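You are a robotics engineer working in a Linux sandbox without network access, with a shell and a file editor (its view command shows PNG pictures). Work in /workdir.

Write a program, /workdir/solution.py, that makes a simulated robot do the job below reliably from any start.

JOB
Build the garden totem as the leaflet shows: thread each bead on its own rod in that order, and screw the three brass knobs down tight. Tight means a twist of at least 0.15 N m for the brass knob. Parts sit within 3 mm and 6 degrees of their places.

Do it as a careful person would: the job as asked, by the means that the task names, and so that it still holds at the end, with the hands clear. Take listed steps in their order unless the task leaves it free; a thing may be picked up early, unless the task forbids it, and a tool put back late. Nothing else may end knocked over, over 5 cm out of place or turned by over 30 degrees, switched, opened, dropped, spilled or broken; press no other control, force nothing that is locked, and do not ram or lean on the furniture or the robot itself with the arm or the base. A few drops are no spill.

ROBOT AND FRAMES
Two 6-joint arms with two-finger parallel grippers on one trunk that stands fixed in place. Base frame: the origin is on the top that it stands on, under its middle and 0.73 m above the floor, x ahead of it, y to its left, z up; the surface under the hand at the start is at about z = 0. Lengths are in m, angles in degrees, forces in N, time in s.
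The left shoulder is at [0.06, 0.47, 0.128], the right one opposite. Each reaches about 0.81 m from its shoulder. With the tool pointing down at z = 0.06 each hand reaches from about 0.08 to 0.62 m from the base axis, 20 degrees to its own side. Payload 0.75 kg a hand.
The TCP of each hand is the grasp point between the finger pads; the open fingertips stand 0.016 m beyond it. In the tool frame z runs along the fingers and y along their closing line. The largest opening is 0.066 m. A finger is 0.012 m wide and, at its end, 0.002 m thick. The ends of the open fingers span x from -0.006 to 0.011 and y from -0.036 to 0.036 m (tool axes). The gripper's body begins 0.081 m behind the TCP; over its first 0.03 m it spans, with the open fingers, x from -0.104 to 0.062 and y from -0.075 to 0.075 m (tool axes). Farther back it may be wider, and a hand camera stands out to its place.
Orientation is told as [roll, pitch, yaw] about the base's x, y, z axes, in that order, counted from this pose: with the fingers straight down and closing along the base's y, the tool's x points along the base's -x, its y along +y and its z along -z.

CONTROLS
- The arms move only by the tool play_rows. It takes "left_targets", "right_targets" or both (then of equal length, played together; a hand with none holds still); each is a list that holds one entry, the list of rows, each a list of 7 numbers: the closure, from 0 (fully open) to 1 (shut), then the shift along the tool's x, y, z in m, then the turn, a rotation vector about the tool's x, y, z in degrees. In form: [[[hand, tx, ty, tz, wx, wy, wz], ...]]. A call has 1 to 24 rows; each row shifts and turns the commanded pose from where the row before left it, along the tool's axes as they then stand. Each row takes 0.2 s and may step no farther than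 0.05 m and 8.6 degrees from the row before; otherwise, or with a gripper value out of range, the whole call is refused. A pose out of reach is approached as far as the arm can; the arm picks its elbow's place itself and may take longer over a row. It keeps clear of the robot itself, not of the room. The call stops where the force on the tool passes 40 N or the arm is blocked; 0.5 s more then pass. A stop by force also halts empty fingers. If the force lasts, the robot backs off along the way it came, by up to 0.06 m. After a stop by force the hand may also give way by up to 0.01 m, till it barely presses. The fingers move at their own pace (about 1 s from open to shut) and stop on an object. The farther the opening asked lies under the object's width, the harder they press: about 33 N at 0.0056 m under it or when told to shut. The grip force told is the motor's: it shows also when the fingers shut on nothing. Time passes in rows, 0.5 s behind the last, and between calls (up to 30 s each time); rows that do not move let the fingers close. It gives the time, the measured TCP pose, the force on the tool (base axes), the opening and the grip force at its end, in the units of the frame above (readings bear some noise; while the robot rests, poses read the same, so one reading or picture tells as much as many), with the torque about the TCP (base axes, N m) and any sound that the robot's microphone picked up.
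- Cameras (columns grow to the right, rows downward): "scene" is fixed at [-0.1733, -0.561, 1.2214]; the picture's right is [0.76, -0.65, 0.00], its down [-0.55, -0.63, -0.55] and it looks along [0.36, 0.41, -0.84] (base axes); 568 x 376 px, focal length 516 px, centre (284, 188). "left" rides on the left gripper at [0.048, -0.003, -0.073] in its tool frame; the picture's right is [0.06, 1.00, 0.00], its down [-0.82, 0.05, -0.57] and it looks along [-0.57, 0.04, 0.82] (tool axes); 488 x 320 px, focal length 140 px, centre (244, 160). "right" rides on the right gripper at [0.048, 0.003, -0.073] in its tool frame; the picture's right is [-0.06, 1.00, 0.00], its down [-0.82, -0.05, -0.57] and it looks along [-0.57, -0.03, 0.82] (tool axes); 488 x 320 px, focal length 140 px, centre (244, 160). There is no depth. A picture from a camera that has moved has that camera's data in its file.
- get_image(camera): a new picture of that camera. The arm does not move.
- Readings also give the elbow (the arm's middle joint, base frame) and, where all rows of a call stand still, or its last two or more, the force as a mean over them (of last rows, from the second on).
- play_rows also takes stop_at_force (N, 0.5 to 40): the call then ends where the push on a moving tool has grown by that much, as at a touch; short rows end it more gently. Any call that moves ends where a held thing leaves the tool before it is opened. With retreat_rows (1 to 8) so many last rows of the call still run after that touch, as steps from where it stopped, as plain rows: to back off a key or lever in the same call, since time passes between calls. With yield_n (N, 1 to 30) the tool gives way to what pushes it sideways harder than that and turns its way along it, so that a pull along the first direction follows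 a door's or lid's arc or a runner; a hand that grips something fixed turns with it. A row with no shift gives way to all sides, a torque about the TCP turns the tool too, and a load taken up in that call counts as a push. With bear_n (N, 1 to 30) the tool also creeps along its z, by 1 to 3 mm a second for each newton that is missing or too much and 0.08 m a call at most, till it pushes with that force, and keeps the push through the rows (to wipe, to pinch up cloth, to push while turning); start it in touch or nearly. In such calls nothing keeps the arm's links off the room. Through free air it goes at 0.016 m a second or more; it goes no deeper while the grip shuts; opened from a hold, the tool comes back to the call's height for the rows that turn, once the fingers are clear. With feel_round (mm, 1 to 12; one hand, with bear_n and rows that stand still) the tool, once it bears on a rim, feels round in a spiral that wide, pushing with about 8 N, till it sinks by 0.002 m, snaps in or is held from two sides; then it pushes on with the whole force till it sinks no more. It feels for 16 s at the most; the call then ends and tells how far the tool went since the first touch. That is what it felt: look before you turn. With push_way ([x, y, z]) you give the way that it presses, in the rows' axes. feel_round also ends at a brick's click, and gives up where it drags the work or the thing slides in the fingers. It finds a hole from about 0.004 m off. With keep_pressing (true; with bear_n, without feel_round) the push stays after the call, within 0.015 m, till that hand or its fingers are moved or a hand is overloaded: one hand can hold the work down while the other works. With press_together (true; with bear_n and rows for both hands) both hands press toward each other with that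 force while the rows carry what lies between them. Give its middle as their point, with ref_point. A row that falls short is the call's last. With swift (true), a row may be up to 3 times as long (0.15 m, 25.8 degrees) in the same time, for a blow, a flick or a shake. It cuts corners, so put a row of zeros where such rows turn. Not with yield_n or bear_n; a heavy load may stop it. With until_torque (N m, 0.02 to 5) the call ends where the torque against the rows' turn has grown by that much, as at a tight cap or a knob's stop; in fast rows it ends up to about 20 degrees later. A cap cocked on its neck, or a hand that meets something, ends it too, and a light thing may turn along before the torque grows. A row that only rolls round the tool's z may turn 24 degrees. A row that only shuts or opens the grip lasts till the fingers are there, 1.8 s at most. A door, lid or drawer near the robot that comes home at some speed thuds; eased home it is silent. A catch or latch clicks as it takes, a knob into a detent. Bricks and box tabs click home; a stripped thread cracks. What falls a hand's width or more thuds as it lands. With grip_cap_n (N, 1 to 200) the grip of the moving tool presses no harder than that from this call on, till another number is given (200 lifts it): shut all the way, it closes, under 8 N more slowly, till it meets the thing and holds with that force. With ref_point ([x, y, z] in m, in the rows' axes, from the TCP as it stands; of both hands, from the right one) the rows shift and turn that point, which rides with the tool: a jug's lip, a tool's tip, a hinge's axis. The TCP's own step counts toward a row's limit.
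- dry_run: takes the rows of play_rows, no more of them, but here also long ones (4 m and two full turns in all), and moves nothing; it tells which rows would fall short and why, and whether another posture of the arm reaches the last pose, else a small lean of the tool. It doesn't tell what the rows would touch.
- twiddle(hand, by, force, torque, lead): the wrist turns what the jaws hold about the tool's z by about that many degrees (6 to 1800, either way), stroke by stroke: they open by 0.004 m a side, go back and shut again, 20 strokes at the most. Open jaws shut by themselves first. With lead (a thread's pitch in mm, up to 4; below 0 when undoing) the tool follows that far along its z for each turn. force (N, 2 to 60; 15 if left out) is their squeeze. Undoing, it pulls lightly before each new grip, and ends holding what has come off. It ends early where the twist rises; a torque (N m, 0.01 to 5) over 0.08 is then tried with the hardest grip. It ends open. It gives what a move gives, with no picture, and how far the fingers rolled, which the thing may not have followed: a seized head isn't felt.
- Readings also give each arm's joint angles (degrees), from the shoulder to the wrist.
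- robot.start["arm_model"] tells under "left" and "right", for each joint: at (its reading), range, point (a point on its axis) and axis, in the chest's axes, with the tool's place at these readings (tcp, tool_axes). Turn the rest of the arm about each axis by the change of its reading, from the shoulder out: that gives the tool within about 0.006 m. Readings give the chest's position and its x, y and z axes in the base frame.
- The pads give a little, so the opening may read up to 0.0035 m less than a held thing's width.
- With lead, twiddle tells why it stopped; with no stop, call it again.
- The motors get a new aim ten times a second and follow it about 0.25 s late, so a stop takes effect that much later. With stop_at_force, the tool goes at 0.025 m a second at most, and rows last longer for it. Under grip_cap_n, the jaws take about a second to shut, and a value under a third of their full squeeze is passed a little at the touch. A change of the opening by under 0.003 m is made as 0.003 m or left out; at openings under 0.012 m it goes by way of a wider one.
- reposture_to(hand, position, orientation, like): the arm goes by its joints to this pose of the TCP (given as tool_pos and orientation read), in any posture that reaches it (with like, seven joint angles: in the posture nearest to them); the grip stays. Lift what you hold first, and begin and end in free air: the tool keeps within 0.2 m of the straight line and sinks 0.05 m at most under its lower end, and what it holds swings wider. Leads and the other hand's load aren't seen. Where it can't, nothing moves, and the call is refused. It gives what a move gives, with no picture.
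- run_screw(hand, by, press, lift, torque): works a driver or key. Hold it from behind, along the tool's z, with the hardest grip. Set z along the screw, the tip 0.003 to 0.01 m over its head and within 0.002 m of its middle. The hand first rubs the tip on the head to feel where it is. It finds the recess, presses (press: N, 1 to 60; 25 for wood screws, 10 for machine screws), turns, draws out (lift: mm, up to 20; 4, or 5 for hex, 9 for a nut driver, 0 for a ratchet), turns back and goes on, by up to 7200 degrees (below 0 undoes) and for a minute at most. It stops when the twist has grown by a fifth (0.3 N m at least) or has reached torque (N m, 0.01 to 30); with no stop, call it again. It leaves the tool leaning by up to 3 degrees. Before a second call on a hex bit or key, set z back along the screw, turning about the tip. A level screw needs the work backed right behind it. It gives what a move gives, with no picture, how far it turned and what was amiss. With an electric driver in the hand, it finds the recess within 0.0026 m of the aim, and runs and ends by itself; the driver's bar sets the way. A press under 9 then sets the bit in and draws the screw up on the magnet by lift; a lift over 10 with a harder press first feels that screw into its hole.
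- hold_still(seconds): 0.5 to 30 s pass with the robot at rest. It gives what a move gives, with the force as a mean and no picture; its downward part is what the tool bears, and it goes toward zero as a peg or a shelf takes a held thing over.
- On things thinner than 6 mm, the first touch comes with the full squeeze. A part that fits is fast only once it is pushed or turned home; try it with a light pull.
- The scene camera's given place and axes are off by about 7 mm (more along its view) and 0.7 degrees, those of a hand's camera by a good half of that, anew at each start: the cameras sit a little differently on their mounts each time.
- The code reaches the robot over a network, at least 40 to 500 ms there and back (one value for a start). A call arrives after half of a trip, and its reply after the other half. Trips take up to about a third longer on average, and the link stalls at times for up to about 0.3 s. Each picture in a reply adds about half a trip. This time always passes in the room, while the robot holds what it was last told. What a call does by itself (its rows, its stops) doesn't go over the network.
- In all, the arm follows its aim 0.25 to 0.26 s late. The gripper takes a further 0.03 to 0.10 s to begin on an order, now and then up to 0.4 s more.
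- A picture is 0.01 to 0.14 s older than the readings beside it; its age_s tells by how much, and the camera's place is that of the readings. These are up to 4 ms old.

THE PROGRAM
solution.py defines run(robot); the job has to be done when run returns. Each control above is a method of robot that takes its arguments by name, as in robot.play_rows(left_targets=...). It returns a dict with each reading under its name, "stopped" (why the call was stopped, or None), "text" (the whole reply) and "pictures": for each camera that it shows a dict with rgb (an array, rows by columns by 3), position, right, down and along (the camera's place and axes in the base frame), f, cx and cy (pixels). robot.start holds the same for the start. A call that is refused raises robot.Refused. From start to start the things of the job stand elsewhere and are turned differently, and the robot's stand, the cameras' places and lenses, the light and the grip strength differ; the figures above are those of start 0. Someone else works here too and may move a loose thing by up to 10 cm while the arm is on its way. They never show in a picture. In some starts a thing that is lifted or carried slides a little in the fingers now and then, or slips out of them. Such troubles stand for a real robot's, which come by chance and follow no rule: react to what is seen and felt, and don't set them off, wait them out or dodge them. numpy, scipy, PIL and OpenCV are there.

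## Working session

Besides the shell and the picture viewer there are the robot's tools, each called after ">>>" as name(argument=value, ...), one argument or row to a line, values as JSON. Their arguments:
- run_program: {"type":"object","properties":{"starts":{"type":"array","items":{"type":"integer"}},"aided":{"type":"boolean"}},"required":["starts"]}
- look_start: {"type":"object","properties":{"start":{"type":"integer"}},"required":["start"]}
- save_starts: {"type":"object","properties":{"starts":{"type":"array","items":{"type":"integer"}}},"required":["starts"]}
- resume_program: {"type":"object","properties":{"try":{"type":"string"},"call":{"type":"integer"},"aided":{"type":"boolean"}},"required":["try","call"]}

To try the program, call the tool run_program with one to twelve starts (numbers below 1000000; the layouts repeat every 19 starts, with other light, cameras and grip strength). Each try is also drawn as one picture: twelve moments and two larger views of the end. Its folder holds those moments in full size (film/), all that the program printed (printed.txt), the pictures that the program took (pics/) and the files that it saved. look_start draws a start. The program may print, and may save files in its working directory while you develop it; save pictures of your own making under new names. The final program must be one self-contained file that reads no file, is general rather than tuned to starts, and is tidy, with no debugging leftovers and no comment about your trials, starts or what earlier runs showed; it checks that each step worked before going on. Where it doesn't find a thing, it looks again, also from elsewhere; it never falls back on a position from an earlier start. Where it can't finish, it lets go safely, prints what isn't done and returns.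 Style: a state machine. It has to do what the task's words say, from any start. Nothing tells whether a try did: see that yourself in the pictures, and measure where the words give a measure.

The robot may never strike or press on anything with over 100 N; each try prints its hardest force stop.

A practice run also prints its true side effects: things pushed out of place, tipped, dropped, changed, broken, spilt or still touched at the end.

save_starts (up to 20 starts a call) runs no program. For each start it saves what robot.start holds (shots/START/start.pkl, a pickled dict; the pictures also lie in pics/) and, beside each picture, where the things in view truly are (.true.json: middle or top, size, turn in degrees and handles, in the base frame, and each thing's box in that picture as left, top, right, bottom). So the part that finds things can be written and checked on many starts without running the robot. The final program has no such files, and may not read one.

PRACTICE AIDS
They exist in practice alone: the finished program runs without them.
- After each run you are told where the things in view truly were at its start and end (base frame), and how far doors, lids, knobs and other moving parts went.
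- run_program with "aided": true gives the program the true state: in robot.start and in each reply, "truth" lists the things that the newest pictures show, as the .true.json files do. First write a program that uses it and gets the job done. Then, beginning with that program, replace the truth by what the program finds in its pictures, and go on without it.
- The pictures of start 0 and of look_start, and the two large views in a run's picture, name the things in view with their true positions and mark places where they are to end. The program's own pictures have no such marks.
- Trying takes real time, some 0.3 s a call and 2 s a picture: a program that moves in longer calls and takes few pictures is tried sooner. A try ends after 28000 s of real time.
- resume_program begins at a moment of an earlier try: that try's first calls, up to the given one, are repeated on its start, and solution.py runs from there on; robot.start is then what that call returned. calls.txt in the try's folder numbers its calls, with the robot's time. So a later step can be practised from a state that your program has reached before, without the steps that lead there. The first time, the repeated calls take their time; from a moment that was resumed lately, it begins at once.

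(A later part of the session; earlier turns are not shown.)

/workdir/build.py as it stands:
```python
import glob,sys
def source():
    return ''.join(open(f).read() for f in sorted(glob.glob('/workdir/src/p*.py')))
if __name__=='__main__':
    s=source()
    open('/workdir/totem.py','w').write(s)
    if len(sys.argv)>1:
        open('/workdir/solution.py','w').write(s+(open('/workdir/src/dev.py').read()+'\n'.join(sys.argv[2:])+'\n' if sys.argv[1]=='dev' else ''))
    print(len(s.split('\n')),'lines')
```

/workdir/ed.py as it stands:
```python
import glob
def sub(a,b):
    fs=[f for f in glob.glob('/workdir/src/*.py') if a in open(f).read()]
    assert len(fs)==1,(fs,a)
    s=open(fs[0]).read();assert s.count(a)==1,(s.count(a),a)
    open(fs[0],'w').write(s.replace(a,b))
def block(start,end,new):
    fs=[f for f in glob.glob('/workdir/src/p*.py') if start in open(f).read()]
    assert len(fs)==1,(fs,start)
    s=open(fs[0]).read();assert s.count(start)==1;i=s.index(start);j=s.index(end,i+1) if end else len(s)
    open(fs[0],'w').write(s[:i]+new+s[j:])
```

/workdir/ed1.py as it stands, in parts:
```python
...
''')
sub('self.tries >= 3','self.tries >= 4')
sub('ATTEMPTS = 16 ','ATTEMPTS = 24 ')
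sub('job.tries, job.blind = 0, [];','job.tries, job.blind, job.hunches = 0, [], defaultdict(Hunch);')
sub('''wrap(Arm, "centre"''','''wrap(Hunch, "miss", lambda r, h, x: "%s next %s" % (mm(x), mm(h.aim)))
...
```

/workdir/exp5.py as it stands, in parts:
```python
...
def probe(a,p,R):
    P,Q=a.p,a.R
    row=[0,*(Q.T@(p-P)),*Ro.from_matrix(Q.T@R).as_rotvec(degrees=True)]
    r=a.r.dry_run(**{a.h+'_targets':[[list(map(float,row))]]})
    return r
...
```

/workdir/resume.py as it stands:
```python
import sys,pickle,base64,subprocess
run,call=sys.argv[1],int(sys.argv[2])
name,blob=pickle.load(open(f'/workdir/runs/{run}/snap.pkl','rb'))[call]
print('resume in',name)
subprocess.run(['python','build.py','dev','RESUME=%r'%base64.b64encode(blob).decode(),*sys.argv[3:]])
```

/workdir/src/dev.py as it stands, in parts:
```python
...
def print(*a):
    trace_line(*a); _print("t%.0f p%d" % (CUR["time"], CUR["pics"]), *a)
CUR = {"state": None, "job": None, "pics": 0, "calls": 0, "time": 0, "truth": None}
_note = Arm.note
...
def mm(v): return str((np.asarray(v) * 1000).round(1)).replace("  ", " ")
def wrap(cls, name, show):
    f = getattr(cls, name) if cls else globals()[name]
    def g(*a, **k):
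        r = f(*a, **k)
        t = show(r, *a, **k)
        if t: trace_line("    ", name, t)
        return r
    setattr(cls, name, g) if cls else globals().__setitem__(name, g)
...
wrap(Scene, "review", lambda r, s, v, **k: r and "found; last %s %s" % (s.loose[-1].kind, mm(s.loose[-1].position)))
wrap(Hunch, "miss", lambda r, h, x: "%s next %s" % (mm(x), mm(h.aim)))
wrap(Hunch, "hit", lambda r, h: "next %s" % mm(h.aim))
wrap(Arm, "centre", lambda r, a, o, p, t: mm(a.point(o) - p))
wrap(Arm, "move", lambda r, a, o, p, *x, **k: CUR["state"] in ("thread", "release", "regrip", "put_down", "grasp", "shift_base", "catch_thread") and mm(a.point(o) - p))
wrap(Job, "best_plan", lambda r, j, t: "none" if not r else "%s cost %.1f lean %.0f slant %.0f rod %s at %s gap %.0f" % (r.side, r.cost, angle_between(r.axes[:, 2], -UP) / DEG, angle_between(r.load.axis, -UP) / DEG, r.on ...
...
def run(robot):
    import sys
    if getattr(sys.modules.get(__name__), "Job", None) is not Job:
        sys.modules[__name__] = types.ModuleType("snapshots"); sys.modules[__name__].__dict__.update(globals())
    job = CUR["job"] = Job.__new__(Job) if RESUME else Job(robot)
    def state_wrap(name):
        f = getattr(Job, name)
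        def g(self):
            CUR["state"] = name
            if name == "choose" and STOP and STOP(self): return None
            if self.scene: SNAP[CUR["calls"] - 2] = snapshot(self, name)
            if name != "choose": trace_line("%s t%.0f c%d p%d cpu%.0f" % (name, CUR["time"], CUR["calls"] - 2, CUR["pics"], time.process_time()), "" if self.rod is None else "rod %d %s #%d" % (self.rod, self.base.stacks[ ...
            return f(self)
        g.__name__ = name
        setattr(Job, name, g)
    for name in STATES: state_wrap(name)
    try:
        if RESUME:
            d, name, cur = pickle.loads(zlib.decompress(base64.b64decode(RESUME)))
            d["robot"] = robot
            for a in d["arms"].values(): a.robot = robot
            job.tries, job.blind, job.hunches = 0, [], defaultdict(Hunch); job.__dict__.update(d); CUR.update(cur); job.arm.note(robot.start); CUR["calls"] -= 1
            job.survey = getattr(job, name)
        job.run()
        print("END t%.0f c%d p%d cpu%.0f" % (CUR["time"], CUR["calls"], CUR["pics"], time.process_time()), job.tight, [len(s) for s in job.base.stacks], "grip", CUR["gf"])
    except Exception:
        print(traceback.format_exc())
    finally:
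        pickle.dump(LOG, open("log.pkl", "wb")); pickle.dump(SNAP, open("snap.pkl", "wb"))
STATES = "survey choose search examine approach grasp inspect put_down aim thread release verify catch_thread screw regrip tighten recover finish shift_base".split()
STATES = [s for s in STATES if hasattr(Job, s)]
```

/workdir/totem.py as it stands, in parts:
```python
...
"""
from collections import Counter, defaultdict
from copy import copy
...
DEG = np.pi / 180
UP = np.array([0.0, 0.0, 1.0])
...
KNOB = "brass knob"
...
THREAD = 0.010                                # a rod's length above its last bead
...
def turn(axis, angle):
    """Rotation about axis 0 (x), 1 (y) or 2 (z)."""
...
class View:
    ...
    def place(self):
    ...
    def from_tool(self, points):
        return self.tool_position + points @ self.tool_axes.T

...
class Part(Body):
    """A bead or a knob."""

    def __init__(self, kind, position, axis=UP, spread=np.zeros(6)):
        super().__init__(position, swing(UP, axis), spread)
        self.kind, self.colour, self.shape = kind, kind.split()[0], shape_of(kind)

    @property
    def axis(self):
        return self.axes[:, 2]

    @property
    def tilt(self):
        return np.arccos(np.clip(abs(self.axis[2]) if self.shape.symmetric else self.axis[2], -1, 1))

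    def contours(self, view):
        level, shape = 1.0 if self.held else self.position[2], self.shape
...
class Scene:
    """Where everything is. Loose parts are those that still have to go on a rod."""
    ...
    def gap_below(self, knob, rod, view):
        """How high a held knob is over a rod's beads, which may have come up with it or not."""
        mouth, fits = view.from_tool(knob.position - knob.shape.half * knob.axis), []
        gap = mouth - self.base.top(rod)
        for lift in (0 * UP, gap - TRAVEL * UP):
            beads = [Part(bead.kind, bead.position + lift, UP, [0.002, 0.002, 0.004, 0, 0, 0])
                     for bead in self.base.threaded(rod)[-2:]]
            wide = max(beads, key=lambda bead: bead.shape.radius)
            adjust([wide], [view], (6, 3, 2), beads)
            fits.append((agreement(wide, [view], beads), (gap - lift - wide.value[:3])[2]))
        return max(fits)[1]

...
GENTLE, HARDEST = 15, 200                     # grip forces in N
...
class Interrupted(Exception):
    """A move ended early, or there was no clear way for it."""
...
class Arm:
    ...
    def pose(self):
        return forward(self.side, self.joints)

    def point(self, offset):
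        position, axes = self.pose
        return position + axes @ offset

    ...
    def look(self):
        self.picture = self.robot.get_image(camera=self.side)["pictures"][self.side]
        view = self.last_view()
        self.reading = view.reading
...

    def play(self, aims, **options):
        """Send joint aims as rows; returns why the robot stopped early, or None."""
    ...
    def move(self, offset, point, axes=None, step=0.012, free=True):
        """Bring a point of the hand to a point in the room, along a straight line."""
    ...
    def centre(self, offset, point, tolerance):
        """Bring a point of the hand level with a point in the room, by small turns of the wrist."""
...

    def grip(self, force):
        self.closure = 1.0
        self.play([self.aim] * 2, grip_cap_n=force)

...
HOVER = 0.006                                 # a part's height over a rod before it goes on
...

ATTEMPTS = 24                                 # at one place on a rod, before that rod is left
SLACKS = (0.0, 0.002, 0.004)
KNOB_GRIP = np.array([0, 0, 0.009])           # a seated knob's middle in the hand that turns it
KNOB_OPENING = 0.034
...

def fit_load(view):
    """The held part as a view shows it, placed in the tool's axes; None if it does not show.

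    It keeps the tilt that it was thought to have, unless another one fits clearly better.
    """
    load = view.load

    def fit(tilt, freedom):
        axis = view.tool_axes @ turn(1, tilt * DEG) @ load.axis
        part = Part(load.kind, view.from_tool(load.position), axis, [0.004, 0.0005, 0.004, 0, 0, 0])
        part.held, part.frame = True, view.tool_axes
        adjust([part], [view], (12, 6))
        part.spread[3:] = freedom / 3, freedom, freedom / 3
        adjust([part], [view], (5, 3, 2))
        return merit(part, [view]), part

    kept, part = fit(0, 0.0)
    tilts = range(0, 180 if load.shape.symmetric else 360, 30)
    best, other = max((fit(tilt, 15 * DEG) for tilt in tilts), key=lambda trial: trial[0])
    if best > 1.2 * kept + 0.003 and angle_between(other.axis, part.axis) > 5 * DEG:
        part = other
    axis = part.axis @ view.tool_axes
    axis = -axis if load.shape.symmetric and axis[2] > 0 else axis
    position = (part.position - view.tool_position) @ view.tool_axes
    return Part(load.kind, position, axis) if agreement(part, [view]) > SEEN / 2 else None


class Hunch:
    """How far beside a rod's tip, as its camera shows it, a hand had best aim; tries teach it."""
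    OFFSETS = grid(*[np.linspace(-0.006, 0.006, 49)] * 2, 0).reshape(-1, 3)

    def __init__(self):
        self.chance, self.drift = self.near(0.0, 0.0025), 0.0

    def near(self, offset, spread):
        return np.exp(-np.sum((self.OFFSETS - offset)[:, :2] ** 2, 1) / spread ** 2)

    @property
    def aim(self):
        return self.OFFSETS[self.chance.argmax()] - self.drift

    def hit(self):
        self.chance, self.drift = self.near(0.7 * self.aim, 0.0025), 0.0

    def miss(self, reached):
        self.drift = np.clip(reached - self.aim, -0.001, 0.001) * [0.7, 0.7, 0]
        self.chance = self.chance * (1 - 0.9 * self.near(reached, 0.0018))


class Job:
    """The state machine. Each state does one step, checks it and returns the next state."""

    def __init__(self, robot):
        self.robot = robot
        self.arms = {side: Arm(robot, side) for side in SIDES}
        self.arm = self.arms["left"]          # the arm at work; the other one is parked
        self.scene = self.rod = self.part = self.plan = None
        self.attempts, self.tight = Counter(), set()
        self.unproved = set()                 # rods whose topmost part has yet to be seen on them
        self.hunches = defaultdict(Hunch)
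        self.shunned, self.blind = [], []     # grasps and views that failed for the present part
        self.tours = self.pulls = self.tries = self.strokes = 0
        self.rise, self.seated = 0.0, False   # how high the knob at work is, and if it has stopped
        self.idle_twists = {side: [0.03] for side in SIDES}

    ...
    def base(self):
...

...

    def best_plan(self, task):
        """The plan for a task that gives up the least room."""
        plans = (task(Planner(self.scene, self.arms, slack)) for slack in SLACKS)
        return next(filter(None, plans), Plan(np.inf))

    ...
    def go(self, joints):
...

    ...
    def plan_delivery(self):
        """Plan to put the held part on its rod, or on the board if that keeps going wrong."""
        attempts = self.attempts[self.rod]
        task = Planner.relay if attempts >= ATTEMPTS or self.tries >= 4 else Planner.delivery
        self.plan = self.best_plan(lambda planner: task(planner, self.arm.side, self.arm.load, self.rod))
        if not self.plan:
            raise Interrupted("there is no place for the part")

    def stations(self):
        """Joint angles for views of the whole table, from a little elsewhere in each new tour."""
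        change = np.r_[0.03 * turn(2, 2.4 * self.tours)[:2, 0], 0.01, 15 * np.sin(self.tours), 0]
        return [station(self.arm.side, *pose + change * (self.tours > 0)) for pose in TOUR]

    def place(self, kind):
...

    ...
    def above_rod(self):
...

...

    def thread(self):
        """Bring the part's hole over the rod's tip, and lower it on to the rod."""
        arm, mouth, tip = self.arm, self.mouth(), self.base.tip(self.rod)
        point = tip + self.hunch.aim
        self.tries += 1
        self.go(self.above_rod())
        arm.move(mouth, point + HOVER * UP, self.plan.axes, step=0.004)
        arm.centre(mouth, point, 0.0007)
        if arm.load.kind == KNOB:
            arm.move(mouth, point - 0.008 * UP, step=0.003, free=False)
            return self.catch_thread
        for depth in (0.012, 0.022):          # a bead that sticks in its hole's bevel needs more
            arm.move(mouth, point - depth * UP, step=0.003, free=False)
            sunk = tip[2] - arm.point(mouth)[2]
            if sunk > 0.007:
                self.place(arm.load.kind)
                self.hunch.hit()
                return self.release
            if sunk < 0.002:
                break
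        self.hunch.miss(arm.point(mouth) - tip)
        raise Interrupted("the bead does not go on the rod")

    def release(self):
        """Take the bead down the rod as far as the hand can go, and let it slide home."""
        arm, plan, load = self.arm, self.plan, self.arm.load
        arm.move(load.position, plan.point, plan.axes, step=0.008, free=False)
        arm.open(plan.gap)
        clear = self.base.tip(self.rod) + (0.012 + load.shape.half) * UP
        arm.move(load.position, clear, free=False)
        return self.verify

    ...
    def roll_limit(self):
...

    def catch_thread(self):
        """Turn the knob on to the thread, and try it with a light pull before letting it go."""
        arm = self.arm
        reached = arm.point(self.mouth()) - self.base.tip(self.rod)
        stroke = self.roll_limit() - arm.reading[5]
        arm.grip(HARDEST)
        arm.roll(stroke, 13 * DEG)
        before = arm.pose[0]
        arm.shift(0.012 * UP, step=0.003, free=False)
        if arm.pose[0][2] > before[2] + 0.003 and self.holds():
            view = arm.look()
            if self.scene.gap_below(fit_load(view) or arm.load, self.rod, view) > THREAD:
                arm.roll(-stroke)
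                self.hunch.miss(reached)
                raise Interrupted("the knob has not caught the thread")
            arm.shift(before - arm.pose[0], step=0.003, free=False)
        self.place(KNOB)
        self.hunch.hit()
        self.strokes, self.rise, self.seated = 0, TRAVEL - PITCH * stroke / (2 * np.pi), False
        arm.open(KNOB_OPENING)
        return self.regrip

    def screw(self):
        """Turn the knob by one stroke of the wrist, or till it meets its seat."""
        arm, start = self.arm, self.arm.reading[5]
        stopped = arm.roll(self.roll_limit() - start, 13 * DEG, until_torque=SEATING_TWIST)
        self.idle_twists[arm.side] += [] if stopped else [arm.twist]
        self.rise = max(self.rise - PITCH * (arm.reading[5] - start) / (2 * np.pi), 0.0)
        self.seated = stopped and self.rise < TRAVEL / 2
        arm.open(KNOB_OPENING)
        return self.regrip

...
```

>>> resume_program(
  try="037_start46",
  call=379,
)

```text
start 46: the program ran to its end; ended at 1339 s after 186 calls; force stops 0; side effects: none; picture: runs/041_start46/film.png
truly, at the start (base frame, m): totem base middle [0.31, 0.065, 0.101], turned -90.0 degrees; disc bead middle [0.314, 0.388, 0.021], turned -144.0 degrees; round bead middle [0.169, -0.202, 0.014], turned 170.0 degrees; tapered bead middle [0.183, -0.315, 0.012], turned 138.0 degrees; disc bead middle [0.456, 0.37, 0.021], turned -53.0 degrees; barrel bead middle [0.212, 0.198, 0.025], turned -24.0 degrees; barrel bead middle [0.218, 0.347, 0.025], turned 3.0 degrees; disc bead middle [0.41, -0.083, 0.021], turned -25.0 degrees; round bead middle [0.26, -0.105, 0.026], turned 90.0 degrees; tapered bead middle [0.226, 0.423, 0.024], turned 150.0 degrees; disc bead middle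 [0.327, -0.309, 0.021], turned -14.0 degrees; round bead middle [0.318, -0.126, 0.026], turned 175.0 degrees; round bead middle [0.35, 0.317, 0.026], turned 90.0 degrees; disc bead middle [0.35, 0.235, 0.021], turned 90.0 degrees; tapered bead middle [0.436, -0.261, 0.024], turned 88.0 degrees; barrel bead middle [0.364, -0.195, 0.025], turned -114.0 degrees
truly, at the end (base frame, m): totem base middle [0.31, 0.066, 0.101], turned -90.0 degrees; disc bead middle [0.31, 0.146, 0.051], turned -171.0 degrees; round bead middle [0.309, 0.146, 0.073], turned -126.0 degrees; tapered bead middle [0.309, 0.146, 0.099], turned 77.0 degrees; disc bead middle [0.309, 0.146, 0.119], turned -92.0 degrees; barrel bead middle [0.31, 0.145, 0.14], turned -15.0 degrees; barrel bead middle [0.31, 0.066, 0.055], turned -45.0 degrees; disc bead middle [0.31, 0.065, 0.077], turned -22.0 degrees; round bead middle [0.31, 0.066, 0.099], turned 118.0 degrees; tapered bead middle [0.309, 0.066, 0.125], turned 63.0 degrees; disc bead middle [0.31, 0.066, 0.145], turned 9.0 degrees; round bead middle [0.31, 0.066, 0.167], turned 179.0 degrees; round bead middle [0.31, -0.014, 0.056], turned 13.0 degrees; disc bead middle [0.31, -0.014, 0.079], turned 50.0 degrees; tapered bead middle [0.31, -0.015, 0.099], turned 110.0 degrees; barrel bead middle [0.31, -0.014, 0.123], turned -87.0 degrees
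t948 p87 thread: the bead does not go on the rod
t963 p89 thread: the bead does not go on the rod
t978 p91 thread: the bead does not go on the rod
t993 p93 thread: the bead does not go on the rod
t1154 p108 thread: the bead does not go on the rod
t1177 p110 thread: the bead does not go on the rod
t1199 p112 thread: the bead does not go on the rod
t1222 p114 thread: the bead does not go on the rod
t1338 p127 END t1338 c567 p127 cpu16 set() [5, 6, 4] grip 16.7
```

```bash
cd /workdir; cat runs/041_start46/trace.txt | cut -c1-130 | grep -v best_plan | head -70; awk 'length>100' totem.py | wc -l
```

```text
aim t925 c379 p86 cpu0 rod 2 green barrel #1
     fit_load 0.24 [4.2 0. 5.2] tilt 0 (was [ 4.2 -0.1 5.5] 0) gap 29.2
     follow_base True 0.46 [-0.1 -0.7 -0.6] [-0.1  0.3  0.2]
     follow_rod True 0.37 [ 0.2 0.1 -0. ] tip [312.8 -9.5 167.6]
thread t933 c382 p87 cpu1 rod 2 green barrel #1
     move [ 0.7 -0.2 1.6]
     centre [-0.5 -1.8 7.2]
     move [-1.1 -1.1 10.7]
     miss [-1.1 -1.1 -1.3] next [1.2 1.4 0. ]
thread: the bead does not go on the rod
recover t948 c389 p87 cpu1 rod 2 green barrel #1
inspect t950 c390 p87 cpu1 rod 2 green barrel #2
     fit_load 0.26 [ 4.1 -0.1 5.5] tilt 0 (was [4.2 0. 5.2] 0) gap 29.2
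aim t950 c391 p88 cpu1 rod 2 green barrel #2
     fit_load 0.25 [ 4.3 -0.  5.2] tilt 0 (was [ 4.1 -0.1 5.5] 0) gap 29.2
     follow_base True 0.48 [-0.3 -0. -0.3] [0.  0.4 0. ]
     follow_rod True 0.39 [ 0.1 0. -0. ] tip [313.  -9.6 167.8]
thread t953 c393 p89 cpu1 rod 2 green barrel #2
     move [ 0.5 -0.3 1.5]
     centre [ 0.5 -0.3 7.5]
     move [ 0.8 0.2 12.9]
     miss [2. 1.7 0.9] next [-0.8 0.6 0. ]
thread: the bead does not go on the rod
recover t963 c396 p89 cpu1 rod 2 green barrel #2
inspect t965 c397 p89 cpu1 rod 2 green barrel #3
     fit_load 0.27 [ 4.1 -0.1 5.5] tilt 0 (was [ 4.3 -0.  5.2] 0) gap 29.2
aim t965 c398 p90 cpu2 rod 2 green barrel #3
     fit_load 0.25 [ 4.1 -0.  5.4] tilt 0 (was [ 4.1 -0.1 5.5] 0) gap 29.2
     follow_base True 0.49 [ 0.1 -0.3 -0.3] [-0.   0.4 -0. ]
     follow_rod True 0.38 [ 0.2 -0. -0. ] tip [313.3 -9.8 167.8]
thread t968 c400 p91 cpu2 rod 2 green barrel #3
     move [0.2 0.4 0.8]
     centre [0.2 0.4 6.8]
     move [-0.3 0.2 11.7]
     miss [-1.  0.8 -0.3] next [ 1.4 -0.9 0. ]
thread: the bead does not go on the rod
recover t978 c403 p91 cpu2 rod 2 green barrel #3
inspect t980 c404 p91 cpu2 rod 2 green barrel #4
     fit_load 0.26 [ 4.1 -0.1 5.5] tilt 0 (was [ 4.1 -0.  5.4] 0) gap 29.2
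aim t980 c405 p92 cpu2 rod 2 green barrel #4
     fit_load 0.24 [ 4.1 -0.  5.4] tilt 0 (was [ 4.1 -0.1 5.5] 0) gap 29.2
     follow_base True 0.47 [-0.3 -0.1 -0.2] [-0.2  0.3 -0.1]
     follow_rod True 0.32 [ 0.2 -0. -0. ] tip [313.  -9.6 168.1]
thread t983 c407 p93 cpu2 rod 2 green barrel #4
     move [-0.1 0.5 1.7]
     centre [-0.1 0.5 7.7]
     move [ 0.5 0.3 12.2]
     miss [ 1.9 -0.6 0.2] next [ 0.2 -2.2 0. ]
thread: the bead does not go on the rod
recover t993 c410 p93 cpu2 rod 2 green barrel #4
inspect t995 c411 p93 cpu2 rod 2 green barrel #5
     fit_load 0.26 [ 4.1 -0.1 5.6] tilt 0 (was [ 4.1 -0.  5.4] 0) gap 29.2
put_down t995 c412 p94 cpu3 rod 2 green barrel #5
     fit_load 0.31 [ 4.2 -0.1 5.2] tilt 0 (was [ 4.1 -0.1 5.6] 0) gap 29.2
     move [1.2 1.2 1.3]
     move [0.1 0.6 1.9]
approach t1011 c417 p95 cpu3 rod 0 yellow barrel #1
     follow_part True 0.42 [-0.1 1.9 -0. ] at [211.2 202.9 25.2]
grasp t1021 c421 p96 cpu4 rod 0 yellow barrel #1
     move [-0.2 -1. -1.5]
     centre [-0.2 -1. -1.5]
     move [-0.4 0.2 -2.8]
inspect t1031 c424 p96 cpu4 rod 0 yellow barrel #1
     fit_load 0.40 [ 4.5 -1.5 3.7] tilt 0 (was [3.1 0. 3.5] 0) gap 29.9
aim t1031 c425 p97 cpu4 rod 0 yellow barrel #1
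     fit_load 0.37 [ 4.5 -1.6 3.7] tilt 0 (was [ 4.5 -1.5 3.7] 0) gap 29.7
     follow_base True 0.68 [ 0.4 -0.1 0.1] [ 0.  -0.6  0.4]
     follow_rod True 0.35 [ 0.5 0.2 -0. ] tip [308.8 150.1 162.4]
thread t1035 c427 p98 cpu4 rod 0 yellow barrel #1
     move [-0.3 0.5 1.2]
16
```

```bash
cd /workdir && grep -A7 "^thread t.*rod 2" runs/041_start46/trace.txt | grep -E "^thread t|miss|hit|move" | cut -c1-100 | tail -32; grep -B4 "^thread t.*rod 2" runs/041_start46/trace.txt | grep -E "follow_rod|fit_load|best"| cut -c1-110 | tail -12
```

```text
     move [ 0.8 0.2 12.9]
     miss [2. 1.7 0.9] next [-0.8 0.6 0. ]
thread t968 c400 p91 cpu2 rod 2 green barrel #3
     move [0.2 0.4 0.8]
     move [-0.3 0.2 11.7]
     miss [-1.  0.8 -0.3] next [ 1.4 -0.9 0. ]
thread t983 c407 p93 cpu2 rod 2 green barrel #4
     move [-0.1 0.5 1.7]
     move [ 0.5 0.3 12.2]
     miss [ 1.9 -0.6 0.2] next [ 0.2 -2.2 0. ]
thread t1138 c475 p108 cpu8 rod 2 green barrel #6
     move [0.2 1.1 0.5]
     move [-1.8 0.6 10. ]
     miss [-1.6 -1.6 -2. ] next [0.7 1.8 0. ]
thread t1160 c486 p110 cpu9 rod 2 green barrel #7
     move [ 0.9 -0.1 0. ]
     move [ 0.2 0.2 12.8]
     miss [0.9 2.1 0.8] next [ 0.6 -2.4 0. ]
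thread t1183 c497 p112 cpu10 rod 2 green barrel #8
     move [ 0.6 0.4 -1. ]
     move [ 1.2 0.4 12.7]
     miss [ 1.8 -2.  0.7] next [-2.4 2.  0. ]
thread t1206 c508 p114 cpu11 rod 2 green barrel #9
     move [0.6 0.9 0.1]
     move [ 0.5 -1. 12.2]
     miss [-2.  1.  0.2] next [0.2 0.7 0. ]
thread t1311 c554 p125 cpu14 rod 2 green barrel #11
     move [0.6 0.2 0.2]
     move [-0.5 -0.3 9.9]
     move [-1.  0.  8.7]
     hit next [0. 0.5 0. ]
     move [-0.4 0.2 0.8]
     fit_load 0.25 [4.4 0. 5.7] tilt 0 (was [ 4.6 -0.2 5.6] 0) gap 29.0
     follow_rod True 0.39 [-0.1 -0.3 -0. ] tip [313.4 -9.5 167.5]
     best_plan right cost 0.3 lean 1 slant 0 rod True at [312.9 -9.7 124.7] gap 39
     fit_load 0.24 [4.5 0. 5.7] tilt 0 (was [ 4.6 -0.1 5.7] 0) gap 29.0
     follow_rod True 0.36 [ 0.5 -0.4 -0. ] tip [313.2 -9.6 167.8]
     best_plan right cost 0.3 lean 0 slant 0 rod True at [313.1 -9.9 125. ] gap 39
     fit_load 0.25 [4.6 0. 5.6] tilt 0 (was [ 4.7 -0.1 5.4] 0) gap 29.0
     follow_rod True 0.34 [ 0. -0.3 -0. ] tip [313.4 -9.4 167.7]
     best_plan right cost 0.3 lean 1 slant 0 rod True at [313.  -9.7 124.9] gap 39
     fit_load 0.29 [2.3 0. 5.7] tilt 1 (was [ 2.4 -0.  5.3] 1) gap 29.0
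     follow_rod True 0.37 [-0.8 -0.1 -0. ] tip [311.2 -11.2 168. ]
     best_plan right cost 0.2 lean 1 slant 1 rod True at [311.1 -11.2 125.2] gap 39
```

```bash
cd /workdir && cat > x7.txt <<'E'
np.set_printoptions(precision=1)
def m1(v): return "(%.1f %.1f %.1f)" % tuple(np.asarray(v) * 1000)
def experiment(self):
    arm = self.arm
    _aim(self)
    plan, load, tip = self.plan, arm.load, self.base.tip(self.rod)
    mouth = self.mouth()
    for d, az in ((1.5, 0), (2, 120), (2.5, 240), (3, 60), (3.5, 180), (3.5, 0), (4.2, 270), (4.5, 180)):
        T = tip + np.array([-2, -1.4, 0]) / 1000 + d / 1000 * turn(2, az * DEG)[:, 0]
        self.go(self.above_rod())
        arm.move(mouth, T + HOVER * UP, plan.axes, step=0.004)
        arm.centre(mouth, T, 0.0007)
        arm.move(mouth, T - 0.012 * UP, step=0.003, free=False)
        s = "d %.1f az %d at %s" % (d, az, m1(arm.point(mouth) - tip - [-0.0015, -0.0012, 0]))
        if tip[2] - arm.point(mouth)[2] < 0.007:
            arm.grip(HARDEST)
            way = (-UP @ arm.pose[1]).round(4).tolist(); t = CUR["time"]
            r = _note(arm, arm.robot.play_rows(**{f"{arm.side}_targets": [[[1.0, 0, 0, 0, 0, 0, 0]] * 4]}, bear_n=5, feel_round=4, push_way=way))
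            arm.aim, arm.aim_known = arm.reading, False
            s += " %.0fs %s now %s" % (r["time"] - t, str(r["stopped"])[30:100], m1(arm.point(mouth) - tip - [-0.0015, -0.0012, 0]))
        arm.move(mouth, T + 0.02 * UP, step=0.006, free=False)
        l = fit_load(arm.look())
        print(s, "load", l and m1(l.position), l and l.axis * 57.3)
        arm.load = load = l or load
        mouth = self.mouth()
        if abs(load.axis[0]) > 0.15: break
_aim = Job.aim
Job.aim = experiment
E
python resume.py 037_start46 379 "$(cat x7.txt)"
```

```text
2071 lines
resume in aim
```

>>> resume_program(
  try="037_start46",
  call=379,
)

```text
start 46: the program ran to its end; ended at 1176 s after 75 calls; force stops 0; side effects: bead green drum is still touched; picture: runs/042_start46/film.png
truly, at the start (base frame, m): totem base middle [0.31, 0.065, 0.101], turned -90.0 degrees; disc bead middle [0.314, 0.388, 0.021], turned -144.0 degrees; round bead middle [0.169, -0.202, 0.014], turned 170.0 degrees; tapered bead middle [0.183, -0.315, 0.012], turned 138.0 degrees; disc bead middle [0.456, 0.37, 0.021], turned -53.0 degrees; barrel bead middle [0.212, 0.198, 0.025], turned -24.0 degrees; barrel bead middle [0.218, 0.347, 0.025], turned 3.0 degrees; disc bead middle [0.41, -0.083, 0.021], turned -25.0 degrees; round bead middle [0.26, -0.105, 0.026], turned 90.0 degrees; tapered bead middle [0.226, 0.423, 0.024], turned 150.0 degrees; disc bead middle [0.327, -0.309, 0.021], turned -14.0 degrees; round bead middle [0.318, -0.126, 0.026], turned 175.0 degrees; round bead middle [0.35, 0.317, 0.026], turned 90.0 degrees; disc bead middle [0.35, 0.235, 0.021], turned 90.0 degrees; tapered bead middle [0.436, -0.261, 0.024], turned 88.0 degrees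; barrel bead middle [0.364, -0.195, 0.025], turned -114.0 degrees
truly, at the end (base frame, m): totem base middle [0.31, 0.063, 0.101], turned -91.0 degrees; disc bead middle [0.312, 0.143, 0.051], turned -172.0 degrees; round bead middle [0.311, 0.143, 0.073], turned -127.0 degrees; tapered bead middle [0.311, 0.144, 0.099], turned 76.0 degrees; disc bead middle [0.311, 0.143, 0.119], turned -93.0 degrees; barrel bead middle [0.212, 0.198, 0.025], turned -24.0 degrees; barrel bead middle [0.311, 0.064, 0.055], turned -46.0 degrees; disc bead middle [0.31, 0.063, 0.077], turned -23.0 degrees; round bead middle [0.311, 0.064, 0.099], turned 117.0 degrees; tapered bead middle [0.31, 0.064, 0.125], turned 62.0 degrees; disc bead middle [0.327, -0.309, 0.021], turned -14.0 degrees; round bead middle [0.318, -0.126, 0.026], turned 175.0 degrees; round bead middle [0.309, -0.016, 0.056], turned 12.0 degrees; disc bead middle [0.309, -0.016, 0.079], turned 47.0 degrees; tapered bead middle [0.309, -0.016, 0.099], turned 108.0 degrees; barrel bead middle [0.314, -0.021, 0.199], turned -34.0 degrees
t976 p88 d 1.5 az 0 at (0.3 -0.2 -1.8) 21s  now (-0.3 -0.0 -57.5) load (3.2 -0.2 5.9) [  0.2   0.  -57.3]
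t998 p89 d 2.0 az 120 at (-1.9 1.5 -2.3) 6s  it sank and bears again, or is held from two sides; the commanded pos now (-1.5 -0.3 -58.0) load (3.4 -0.2 5.7) [  0.2   0.  -57.3]
t1020 p90 d 2.5 az 240 at (-1.6 -1.0 -4.7) 6s  it sank and bears again, or is held from two sides; the commanded pos now (-1.0 -0.4 -58.2) load (3.3 -0.2 5.8) [  0.2   0.  -57.3]
t1046 p91 d 3.0 az 60 at (1.0 2.7 0.1) 8s  it sank and bears again, or is held from two sides; the commanded pos now (-0.9 -0.4 -58.3) load (3.4 -0.1 5.8) [  0.2   0.  -57.3]
t1083 p92 d 3.5 az 180 at (-2.4 -0.2 -2.7) 21s  now (-0.6 -0.4 -58.3) load (2.7 -0.3 6.0) [  0.2   0.  -57.3]
t1115 p93 d 3.5 az 0 at (2.9 -0.2 -0.0) 12s  it sank and bears again, or is held from two sides; the commanded pos now (-1.5 -0.4 -58.3) load (2.5 -0.2 6.3) [  0.2   0.  -57.3]
t1138 p94 d 4.2 az 270 at (-0.8 -3.9 -0.3) 8s  it sank and bears again, or is held from two sides; the commanded pos now (-1.4 -0.6 -58.8) load (2.7 -0.1 6.0) [  0.2   0.  -57.3]
t1175 p95 d 4.5 az 180 at (-2.9 -0.7 -5.1) 21s  now (-1.9 -0.9 -58.6) load (3.4 -0.2 5.4) [  0.2   0.  -57.3]
t1175 p95 END t1175 c448 p95 cpu3 set() [4, 4, 3] grip 32.5
```

```bash
cd /workdir && cat > ed2.py <<'E'
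from ed import *
block('class Hunch:','class Job:','')
sub('from collections import Counter, defaultdict','from collections import Counter')
sub('''        self.hunches = defaultdict(Hunch)
''','')
block('''    @property
    def hunch(self):''','''    def best_plan(self, task):''','')
block('''    def thread(self):''','''    def release(self):''','''    def thread(self):
        """Lower the part's hole on to the rod's tip; where it does not sink, feel for the tip."""
        arm, load, tip = self.arm, self.arm.load, self.base.tip(self.rod)
        mouth, knob = load.position - load.shape.half * load.axis, load.kind == KNOB
        push, enough = (0.008, 0.003) if knob else (0.012, 0.007)
        point = tip + 0.0025 * (self.tries > 1) * turn(2, 2.4 * self.attempts[self.rod])[:, 0]
        self.tries += 1
        self.go(self.above_rod())
        arm.move(mouth, point + HOVER * UP, self.plan.axes, step=0.004)
        arm.centre(mouth, point, 0.0007)
        arm.move(mouth, point - push * UP, step=0.003, free=False)
        if tip[2] - arm.point(mouth)[2] < enough or (knob and self.tries > 1):
            arm.feel_down()
        if knob:
            return self.catch_thread
        if tip[2] - arm.point(mouth)[2] < enough:
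            raise Interrupted("the bead does not go on the rod")
        self.place(load.kind)
        return self.release

''')
sub('''        reached = arm.point(self.mouth()) - self.base.tip(self.rod)
''','')
sub('''                self.hunch.miss(reached)
''','')
sub('''        self.hunch.hit()
''','')
sub('job.tries, job.blind, job.hunches = 0, [], defaultdict(Hunch);','job.tries, job.blind = 0, [];')
sub('''wrap(Hunch, "miss", lambda r, h, x: "%s next %s" % (mm(x), mm(h.aim)))
wrap(Hunch, "hit", lambda r, h: "next %s" % mm(h.aim))
''','''wrap(Arm, "feel_down", lambda r, a: mm(a.point(a.load.position - a.load.shape.half * a.load.axis) - CUR["job"].base.tip(CUR["job"].rod)))
''')
sub('''    def grip(self, force):''','''    def feel_down(self):
        """Press the held part down lightly, and move it round till its hole sinks on to a rod."""
        self.grip(HARDEST)
        self.play([self.aim] * 4, bear_n=5, feel_round=4, push_way=(-UP @ self.pose[1]).tolist())
        self.aim, self.aim_known = self.reading, False

    def grip(self, force):''')
E
python ed2.py
cat > x8.txt <<'E'
np.set_printoptions(precision=1)
def m1(v): return "(%.1f %.1f %.1f)" % tuple(np.asarray(v) * 1000)
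_wanted = Job.wanted
def wanted(self, rod):
    self.tight = {0, 1}
    return KNOB if len(self.base.stacks[rod]) >= 4 else _wanted(self, rod)
Job.wanted = wanted
def experiment(self):
    arm = self.arm
    if arm.load.kind != KNOB: return _thread(self)
    plan, load, tip = self.plan, arm.load, self.base.tip(self.rod)
    mouth = load.position - load.shape.half * load.axis
    for d, az in ((0, 0), (2, 120), (2.5, 240), (3, 60), (3.5, 180), (3.5, 0), (4, 270), (0, 0)):
        T = tip + np.array([-1.5, -1, 0]) / 1000 + d / 1000 * turn(2, az * DEG)[:, 0]
        self.go(self.above_rod())
        arm.move(mouth, T + HOVER * UP, plan.axes, step=0.004)
        arm.centre(mouth, T, 0.0007)
        arm.move(mouth, T - 0.008 * UP, step=0.003, free=False)
        s = "d %.1f az %d at %s" % (d, az, m1(arm.point(mouth) - tip))
        arm.grip(HARDEST)
        way = (-UP @ arm.pose[1]).round(4).tolist(); t = CUR["time"]
        r = _note(arm, arm.robot.play_rows(**{f"{arm.side}_targets": [[[1.0, 0, 0, 0, 0, 0, 0]] * 4]}, bear_n=5, feel_round=4, push_way=way))
        arm.aim, arm.aim_known = arm.reading, False
        s += " %.0fs %s now %s" % (r["time"] - t, " ".join(r["text"].split("\n")[-2:])[-200:], m1(arm.point(mouth) - tip))
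        arm.play([arm.aim] * 2); s += " rest " + m1(arm.point(mouth) - tip)
        arm.move(mouth, T + 0.02 * UP, step=0.006, free=False)
        l = fit_load(arm.look())
        print(s, "load", l and m1(l.position), l and l.axis * 57.3)
        arm.load = load = l or load
        mouth = load.position - load.shape.half * load.axis
        if abs(load.axis[0]) > 0.15: break
_thread = Job.thread
Job.thread = experiment
E
python resume.py 037_start46 379 "$(cat x8.txt)"
```

```text
2039 lines
resume in aim
```

>>> resume_program(
  try="037_start46",
  call=379,
)

```text
start 46: the program ran to its end; ended at 1251 s after 115 calls; force stops 0; side effects: totem knob is still touched; picture: runs/043_start46/film.png
truly, at the start (base frame, m): totem base middle [0.31, 0.065, 0.101], turned -90.0 degrees; disc bead middle [0.314, 0.388, 0.021], turned -144.0 degrees; round bead middle [0.169, -0.202, 0.014], turned 170.0 degrees; tapered bead middle [0.183, -0.315, 0.012], turned 138.0 degrees; disc bead middle [0.456, 0.37, 0.021], turned -53.0 degrees; barrel bead middle [0.212, 0.198, 0.025], turned -24.0 degrees; barrel bead middle [0.218, 0.347, 0.025], turned 3.0 degrees; disc bead middle [0.41, -0.083, 0.021], turned -25.0 degrees; round bead middle [0.26, -0.105, 0.026], turned 90.0 degrees; tapered bead middle [0.226, 0.423, 0.024], turned 150.0 degrees; disc bead middle [0.327, -0.309, 0.021], turned -14.0 degrees; round bead middle [0.318, -0.126, 0.026], turned 175.0 degrees; round bead middle [0.35, 0.317, 0.026], turned 90.0 degrees; disc bead middle [0.35, 0.235, 0.021], turned 90.0 degrees; tapered bead middle [0.436, -0.261, 0.024], turned 88.0 degrees; barrel bead middle [0.364, -0.195, 0.025], turned -114.0 degrees
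truly, at the end (base frame, m): totem base middle [0.313, 0.065, 0.101], turned -92.0 degrees; disc bead middle [0.316, 0.145, 0.051], turned -173.0 degrees; round bead middle [0.316, 0.145, 0.073], turned -128.0 degrees; tapered bead middle [0.316, 0.145, 0.099], turned 75.0 degrees; disc bead middle [0.316, 0.145, 0.119], turned -94.0 degrees; barrel bead middle [0.212, 0.199, 0.025], turned -24.0 degrees; barrel bead middle [0.314, 0.065, 0.055], turned -47.0 degrees; disc bead middle [0.313, 0.065, 0.077], turned -23.0 degrees; round bead middle [0.313, 0.065, 0.099], turned 116.0 degrees; tapered bead middle [0.313, 0.065, 0.125], turned 62.0 degrees; disc bead middle [0.327, -0.308, 0.021], turned -14.0 degrees; round bead middle [0.318, -0.125, 0.026], turned 175.0 degrees; round bead middle [0.311, -0.014, 0.056], turned 12.0 degrees; disc bead middle [0.311, -0.014, 0.079], turned 48.0 degrees; tapered bead middle [0.311, -0.015, 0.099], turned 107.0 degrees; barrel bead middle [0.31, -0.014, 0.123], turned -35.0 degrees
he commanded pose is now t
t1040 p95 d 0.0 az 0 at (-1.5 -0.6 -2.5) 12s chest axes: [[1.0, 0.0, -0.0001], [0.0, 1.0, 0.0], [0.0001, 0.0, 1.0]] stopped in row 4 (right hand): it sank and bears again, or is held from two sides; the commanded pose is now the measured one now (-3.0 -2.5 -6.2) rest (-3.2 -2.9 -5.6) load (-0.8 0.0 7.8) [  0.5   0.  -57.3]
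t1074 p96 d 2.0 az 120 at (-2.4 1.1 -3.0) 17s chest position: [-0.0001, 0.0001, 0.1281] chest axes: [[1.0, 0.0, 0.0], [0.0, 1.0, 0.0], [0.0, 0.0, 1.0]] now (-4.8 -3.3 -3.4) rest (-4.8 -3.0 -3.5) load (-1.6 0.0 8.4) [  0.5   0.  -57.3]
t1107 p97 d 2.5 az 240 at (-2.6 -3.4 -5.6) 18s chest position: [-0.0001, 0.0001, 0.1281] chest axes: [[1.0, 0.0, 0.0001], [0.0, 1.0, 0.0], [-0.0001, 0.0, 1.0]] now (-3.4 -2.6 -8.2) rest (-3.4 -2.6 -8.2) load (-1.5 0.2 6.3) [  0.5   0.  -57.3]
t1138 p98 d 3.0 az 60 at (0.2 1.6 -2.4) 17s chest axes: [[1.0, 0.0, 0.0], [0.0, 1.0, 0.0], [0.0, 0.0, 1.0]] stopped in row 4 (right hand): it sank and bears again, or is held from two sides; the commanded pose is now the measured one now (-2.5 -2.4 -7.0) rest (-2.5 -2.4 -7.0) load (-1.8 0.1 5.7) [  0.5   0.  -57.3]
t1168 p99 d 3.5 az 180 at (-6.2 -1.3 -2.7) 16s chest axes: [[1.0, 0.0, 0.0001], [0.0, 1.0, 0.0], [-0.0001, 0.0, 1.0]] stopped in row 4 (right hand): it sank and bears again, or is held from two sides; the commanded pose is now the measured one now (-2.7 -2.8 -6.7) rest (-2.7 -2.8 -6.7) load (-1.8 0.1 5.1) [  0.5   0.  -57.3]
t1191 p100 d 3.5 az 0 at (2.5 -1.1 -2.5) 9s chest axes: [[1.0, 0.0, 0.0], [0.0, 1.0, 0.0], [0.0, 0.0, 1.0]] stopped in row 4 (right hand): it sank and bears again, or is held from two sides; the commanded pose is now the measured one now (8.2 3.1 -11.1) rest (8.1 3.1 -11.3) load (-2.0 0.1 8.8) [  0.5   0.  -57.3]
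t1219 p101 d 4.0 az 270 at (-1.2 -5.4 -6.0) 14s chest axes: [[1.0, 0.0, 0.0], [0.0, 1.0, 0.0], [0.0, 0.0, 1.0]] stopped in row 4 (right hand): it sank and bears again, or is held from two sides; the commanded pose is now the measured one now (3.0 -0.0 -14.0) rest (3.0 -0.2 -14.0) load (-2.1 0.2 6.1) [  0.5   0.  -57.3]
t1250 p102 d 0.0 az 0 at (-1.6 -1.0 -6.5) 14s chest axes: [[1.0, 0.0, 0.0001], [0.0, 1.0, 0.0], [-0.0001, 0.0, 1.0]] stopped in row 4 (right hand): it sank and bears again, or is held from two sides; the commanded pose is now the measured one now (10.4 -8.4 -34.0) rest (10.5 -8.5 -33.9) load (4.2 0.1 1.6) [ 43.7  -0.  -37. ]
t1250 p102 END t1250 c488 p102 cpu9 {0, 1} [4, 4, 4] grip 32.7
```

```bash
cd /workdir && cat > ed3.py <<'E'
from ed import *
block('''    def thread(self):''','''    def release(self):''','''    def lower(self, point, push):
        """Bring the held part's hole over a point, and lower it so far beyond that point."""
        arm, mouth = self.arm, self.arm.load.mouth
        arm.move(mouth, point + HOVER * UP, self.plan.axes, step=0.004)
        arm.centre(mouth, point, 0.0007)
        arm.move(mouth, point - push * UP, step=0.003, free=False)

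    def thread(self):
        """Lower the part on to the rod's tip; with a bead that does not sink, feel for the tip."""
        arm, load, tip = self.arm, self.arm.load, self.base.tip(self.rod)
        self.tries += 1
        self.go(self.above_rod())
        if load.kind == KNOB:
            self.lower(tip, 0.009)
            return self.catch_thread
        self.lower(tip + 0.0025 * (self.tries > 1) * spoke(self.attempts[self.rod]), 0.012)
        if arm.point(load.mouth)[2] > tip[2] - THREADED:
            arm.feel_down()
        if arm.point(load.mouth)[2] > tip[2] - THREADED:
            raise Interrupted("the bead does not go on the rod")
        self.place(load.kind)
        return self.release

''')
sub('''        arm = self.arm
        stroke = self.roll_limit() - arm.reading[5]
''','''        arm = self.arm
        stroke, self.contact = self.roll_limit() - arm.reading[5], arm.point(arm.load.mouth)[2]
''')
sub('''                raise Interrupted("the knob has not caught the thread")
''','''                return self.probe
''')
sub('''    def screw(self):''','''    def probe(self):
        """Set a knob that has missed the tip down in a widening spiral, till it sinks lower."""
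        arm, middle = self.arm, np.r_[self.base.tip(self.rod)[:2], self.contact]
        for count in range(1, PROBES + 1):
            self.lower(middle + 0.0011 * np.sqrt(count + 1) * spoke(count + self.tries), 0.009)
            if arm.point(arm.load.mouth)[2] < self.contact - 0.002:
                return self.catch_thread
        raise Interrupted("the knob does not go on the rod")

    def screw(self):''')
sub('''    @property
    def tilt(self):''','''    @property
    def mouth(self):
        """The middle of its lower face, where the rod enters."""
        return self.position - self.shape.half * self.axis

    @property
    def tilt(self):''')
sub('view.from_tool(knob.position - knob.shape.half * knob.axis), []','view.from_tool(knob.mouth), []')
sub('a.point(a.load.position - a.load.shape.half * a.load.axis)','a.point(a.load.mouth)')
sub('''def fit_load(view):''','''def spoke(count):
    """One of a run of level directions that spread evenly all round."""
    return turn(2, count * 137.5 * DEG)[:, 0]


def fit_load(view):''')
sub('np.r_[0.03 * turn(2, 2.4 * self.tours)[:2, 0], 0.01,','np.r_[0.03 * spoke(self.tours)[:2], 0.01,')
sub('''KNOB_GRIP = np''','''THREADED = 0.007                              # a bead that has sunk this far is on the rod
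PROBES = 16                                   # places round a rod's tip at which a knob is tried
KNOB_GRIP = np''')
sub('''        self.idle_twists = {''','''        self.contact = None                   # the height at which that knob last met its rod
        self.idle_twists = {''')
sub('self.tries >= 4','self.tries >= 3')
sub('ATTEMPTS = 24 ','ATTEMPTS = 16 ')
sub('catch_thread screw regrip','catch_thread probe screw regrip')
sub('"shift_base", "catch_thread")','"shift_base", "catch_thread", "probe")')
E
python ed3.py
cat > x9.txt <<'E'
_wanted = Job.wanted
def wanted(self, rod):
    self.tight = {0, 1}
    return KNOB if len(self.base.stacks[rod]) >= 4 else _wanted(self, rod)
Job.wanted = wanted
_gb = Scene.gap_below
Scene.gap_below = lambda s, k, rod, v: v.from_tool(k.mouth)[2] - s.base.tip(rod)[2] + THREAD
def regrip(self): return None
Job.regrip = regrip
E
python resume.py 037_start46 379 "$(cat x9.txt)"
```

```text
2064 lines
resume in aim
```

>>> resume_program(
  try="037_start46",
  call=379,
)

```text
start 46: the program ran to its end; ended at 1291 s after 172 calls; force stops 0; side effects: none; picture: runs/044_start46/film.png
truly, at the start (base frame, m): totem base middle [0.31, 0.065, 0.101], turned -90.0 degrees; disc bead middle [0.314, 0.388, 0.021], turned -144.0 degrees; round bead middle [0.169, -0.202, 0.014], turned 170.0 degrees; tapered bead middle [0.183, -0.315, 0.012], turned 138.0 degrees; disc bead middle [0.456, 0.37, 0.021], turned -53.0 degrees; barrel bead middle [0.212, 0.198, 0.025], turned -24.0 degrees; barrel bead middle [0.218, 0.347, 0.025], turned 3.0 degrees; disc bead middle [0.41, -0.083, 0.021], turned -25.0 degrees; round bead middle [0.26, -0.105, 0.026], turned 90.0 degrees; tapered bead middle [0.226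, 0.423, 0.024], turned 150.0 degrees; disc bead middle [0.327, -0.309, 0.021], turned -14.0 degrees; round bead middle [0.318, -0.126, 0.026], turned 175.0 degrees; round bead middle [0.35, 0.317, 0.026], turned 90.0 degrees; disc bead middle [0.35, 0.235, 0.021], turned 90.0 degrees; tapered bead middle [0.436, -0.261, 0.024], turned 88.0 degrees; barrel bead middle [0.364, -0.195, 0.025], turned -114.0 degrees
truly, at the end (base frame, m): totem base middle [0.309, 0.065, 0.101], turned -90.0 degrees; disc bead middle [0.309, 0.145, 0.051], turned -172.0 degrees; round bead middle [0.309, 0.145, 0.073], turned -126.0 degrees; tapered bead middle [0.309, 0.146, 0.099], turned 77.0 degrees; disc bead middle [0.309, 0.145, 0.119], turned -92.0 degrees; barrel bead middle [0.212, 0.198, 0.025], turned -24.0 degrees; barrel bead middle [0.309, 0.065, 0.055], turned -45.0 degrees; disc bead middle [0.309, 0.065, 0.077], turned -22.0 degrees; round bead middle [0.309, 0.065, 0.099], turned 118.0 degrees; tapered bead middle [0.308, 0.065, 0.125], turned 63.0 degrees; disc bead middle [0.327, -0.309, 0.021], turned -14.0 degrees; round bead middle [0.318, -0.126, 0.026], turned 175.0 degrees; round bead middle [0.308, -0.014, 0.056], turned 13.0 degrees; disc bead middle [0.308, -0.014, 0.079], turned 50.0 degrees; tapered bead middle [0.309, -0.015, 0.099], turned 109.0 degrees; barrel bead middle [0.308, -0.015, 0.123], turned -35.0 degrees
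t956 p87     ! 955.6 [] stopped in row 4 (right hand): it sank and bears again, or is held from two sides; the commanded pose is now t
t1206 p96 probe: the knob does not go on the rod
t1290 p99 END t1290 c553 p99 cpu10 {0, 1} [4, 4, 5] grip 32.7
```

```bash
cd /workdir; cat runs/044_start46/trace.txt | cut -c1-130 | grep -v best_plan | tail -70
```

```text
     centre [-0. -0.4 6.2]
     move [ 0.3 0. 11.1]
     move [-0.5 -0.1 -0.5]
     centre [-0.5 -0.1 5.5]
     move [-1.3 0.  7.7]
     move [-0.4 -0.5 -1.2]
     centre [-0.4 -0.5 4.8]
     move [ 0.2 -0.6 11.2]
     move [-0.8 -0.1 -0.9]
     centre [-0.2 0.5 5.3]
     move [-0.7 0.2 10.6]
     move [-0.3 -0.7 -1.2]
     centre [0.2 0.6 3.5]
     move [ 0.4 0.4 11.3]
     move [-1.8 -0.3 -1.2]
     centre [-0.5 -0.7 2. ]
     move [-0.7 -0.8 11.1]
     move [-1.9 -2.2 0. ]
     centre [-0.1 1.3 6.1]
     move [ 0.6 -0.6 7.8]
     move [-0.7 -0.2 -1.9]
     centre [ 0.3 -0.3 4.6]
     move [ 0.5 -0.3 11.5]
     move [-0.9 0.3 -1.3]
     centre [ 0.4 -0.4 4.7]
     move [ 0.8 -0.3 10.8]
     move [-0.5 0.5 4.5]
     centre [-0.5 0.5 10.5]
     move [-0.  0.3 11. ]
     move [-0.8 -0.6 -1.4]
     centre [0.2 0.2 2.2]
     move [ 0.2 -0.1 11.5]
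     move [-2. -2. -3.3]
     centre [0.4 0. 3. ]
     move [ 0.4 -0.1 10.6]
probe: the knob does not go on the rod
recover t1206 c509 p96 cpu9 rod 2 brass knob #1
inspect t1208 c510 p96 cpu9 rod 2 brass knob #2
     fit_load 0.77 [-1.  0.1 10.8] tilt -0 (was [-1.  0.1 10.7] -0) gap 24.1
aim t1208 c511 p97 cpu9 rod 2 brass knob #2
     fit_load 0.71 [-1.3 0.1 11. ] tilt -0 (was [-1.  0.1 10.8] -0) gap 24.1
     follow_base True 0.23 [-0.  0.2 -0.6] [-0.3  0.4  0.1]
     follow_rod True 0.40 [ 0.3 0.1 -0. ] tip [312.8 -8.4 167.9]
thread t1211 c513 p98 cpu10 rod 2 brass knob #2
     move [-0.5 0.4 -1.8]
     centre [-0.5 0.4 4.2]
     move [-0.6 0.2 8.1]
catch_thread t1219 c516 p98 cpu10 rod 2 brass knob #2
     move [-0.7 -0.4 -1.4]
     fit_load 0.77 [-0.4 0.1 10.1] tilt -0 (was [-1.3 0.1 11. ] -0) gap 24.1
probe t1232 c521 p99 cpu10 rod 2 brass knob #2
     move [-0.1 -1.2 -0.8]
     centre [-0.3 -0.1 4.9]
     move [-0.8 0.3 9. ]
     move [ 0.2 -0.9 -1.8]
     centre [0.3 0.3 3.8]
     move [-0.2 -0.3 8.7]
     move [-1.3 -1. -2.7]
     centre [ 0.9 -0.6 4.6]
     move [-1.6 -0.3 9. ]
     move [-0.7 -1. -2.9]
     centre [-0.3 0.2 1.1]
     move [-1.3 -1.1 8.8]
     move [-1.8 -1.5 -3.2]
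     centre [1.7 0.3 2.6]
     move [-2.1 -0.4 4.7]
catch_thread t1280 c547 p99 cpu10 rod 2 brass knob #2
     move [ -0.4  0.1 -11.9]
regrip t1290 c551 p99 cpu10 rod 2 brass knob #2
END t1290 c553 p99 cpu10 {0, 1} [4, 4, 5] grip 32.7
```

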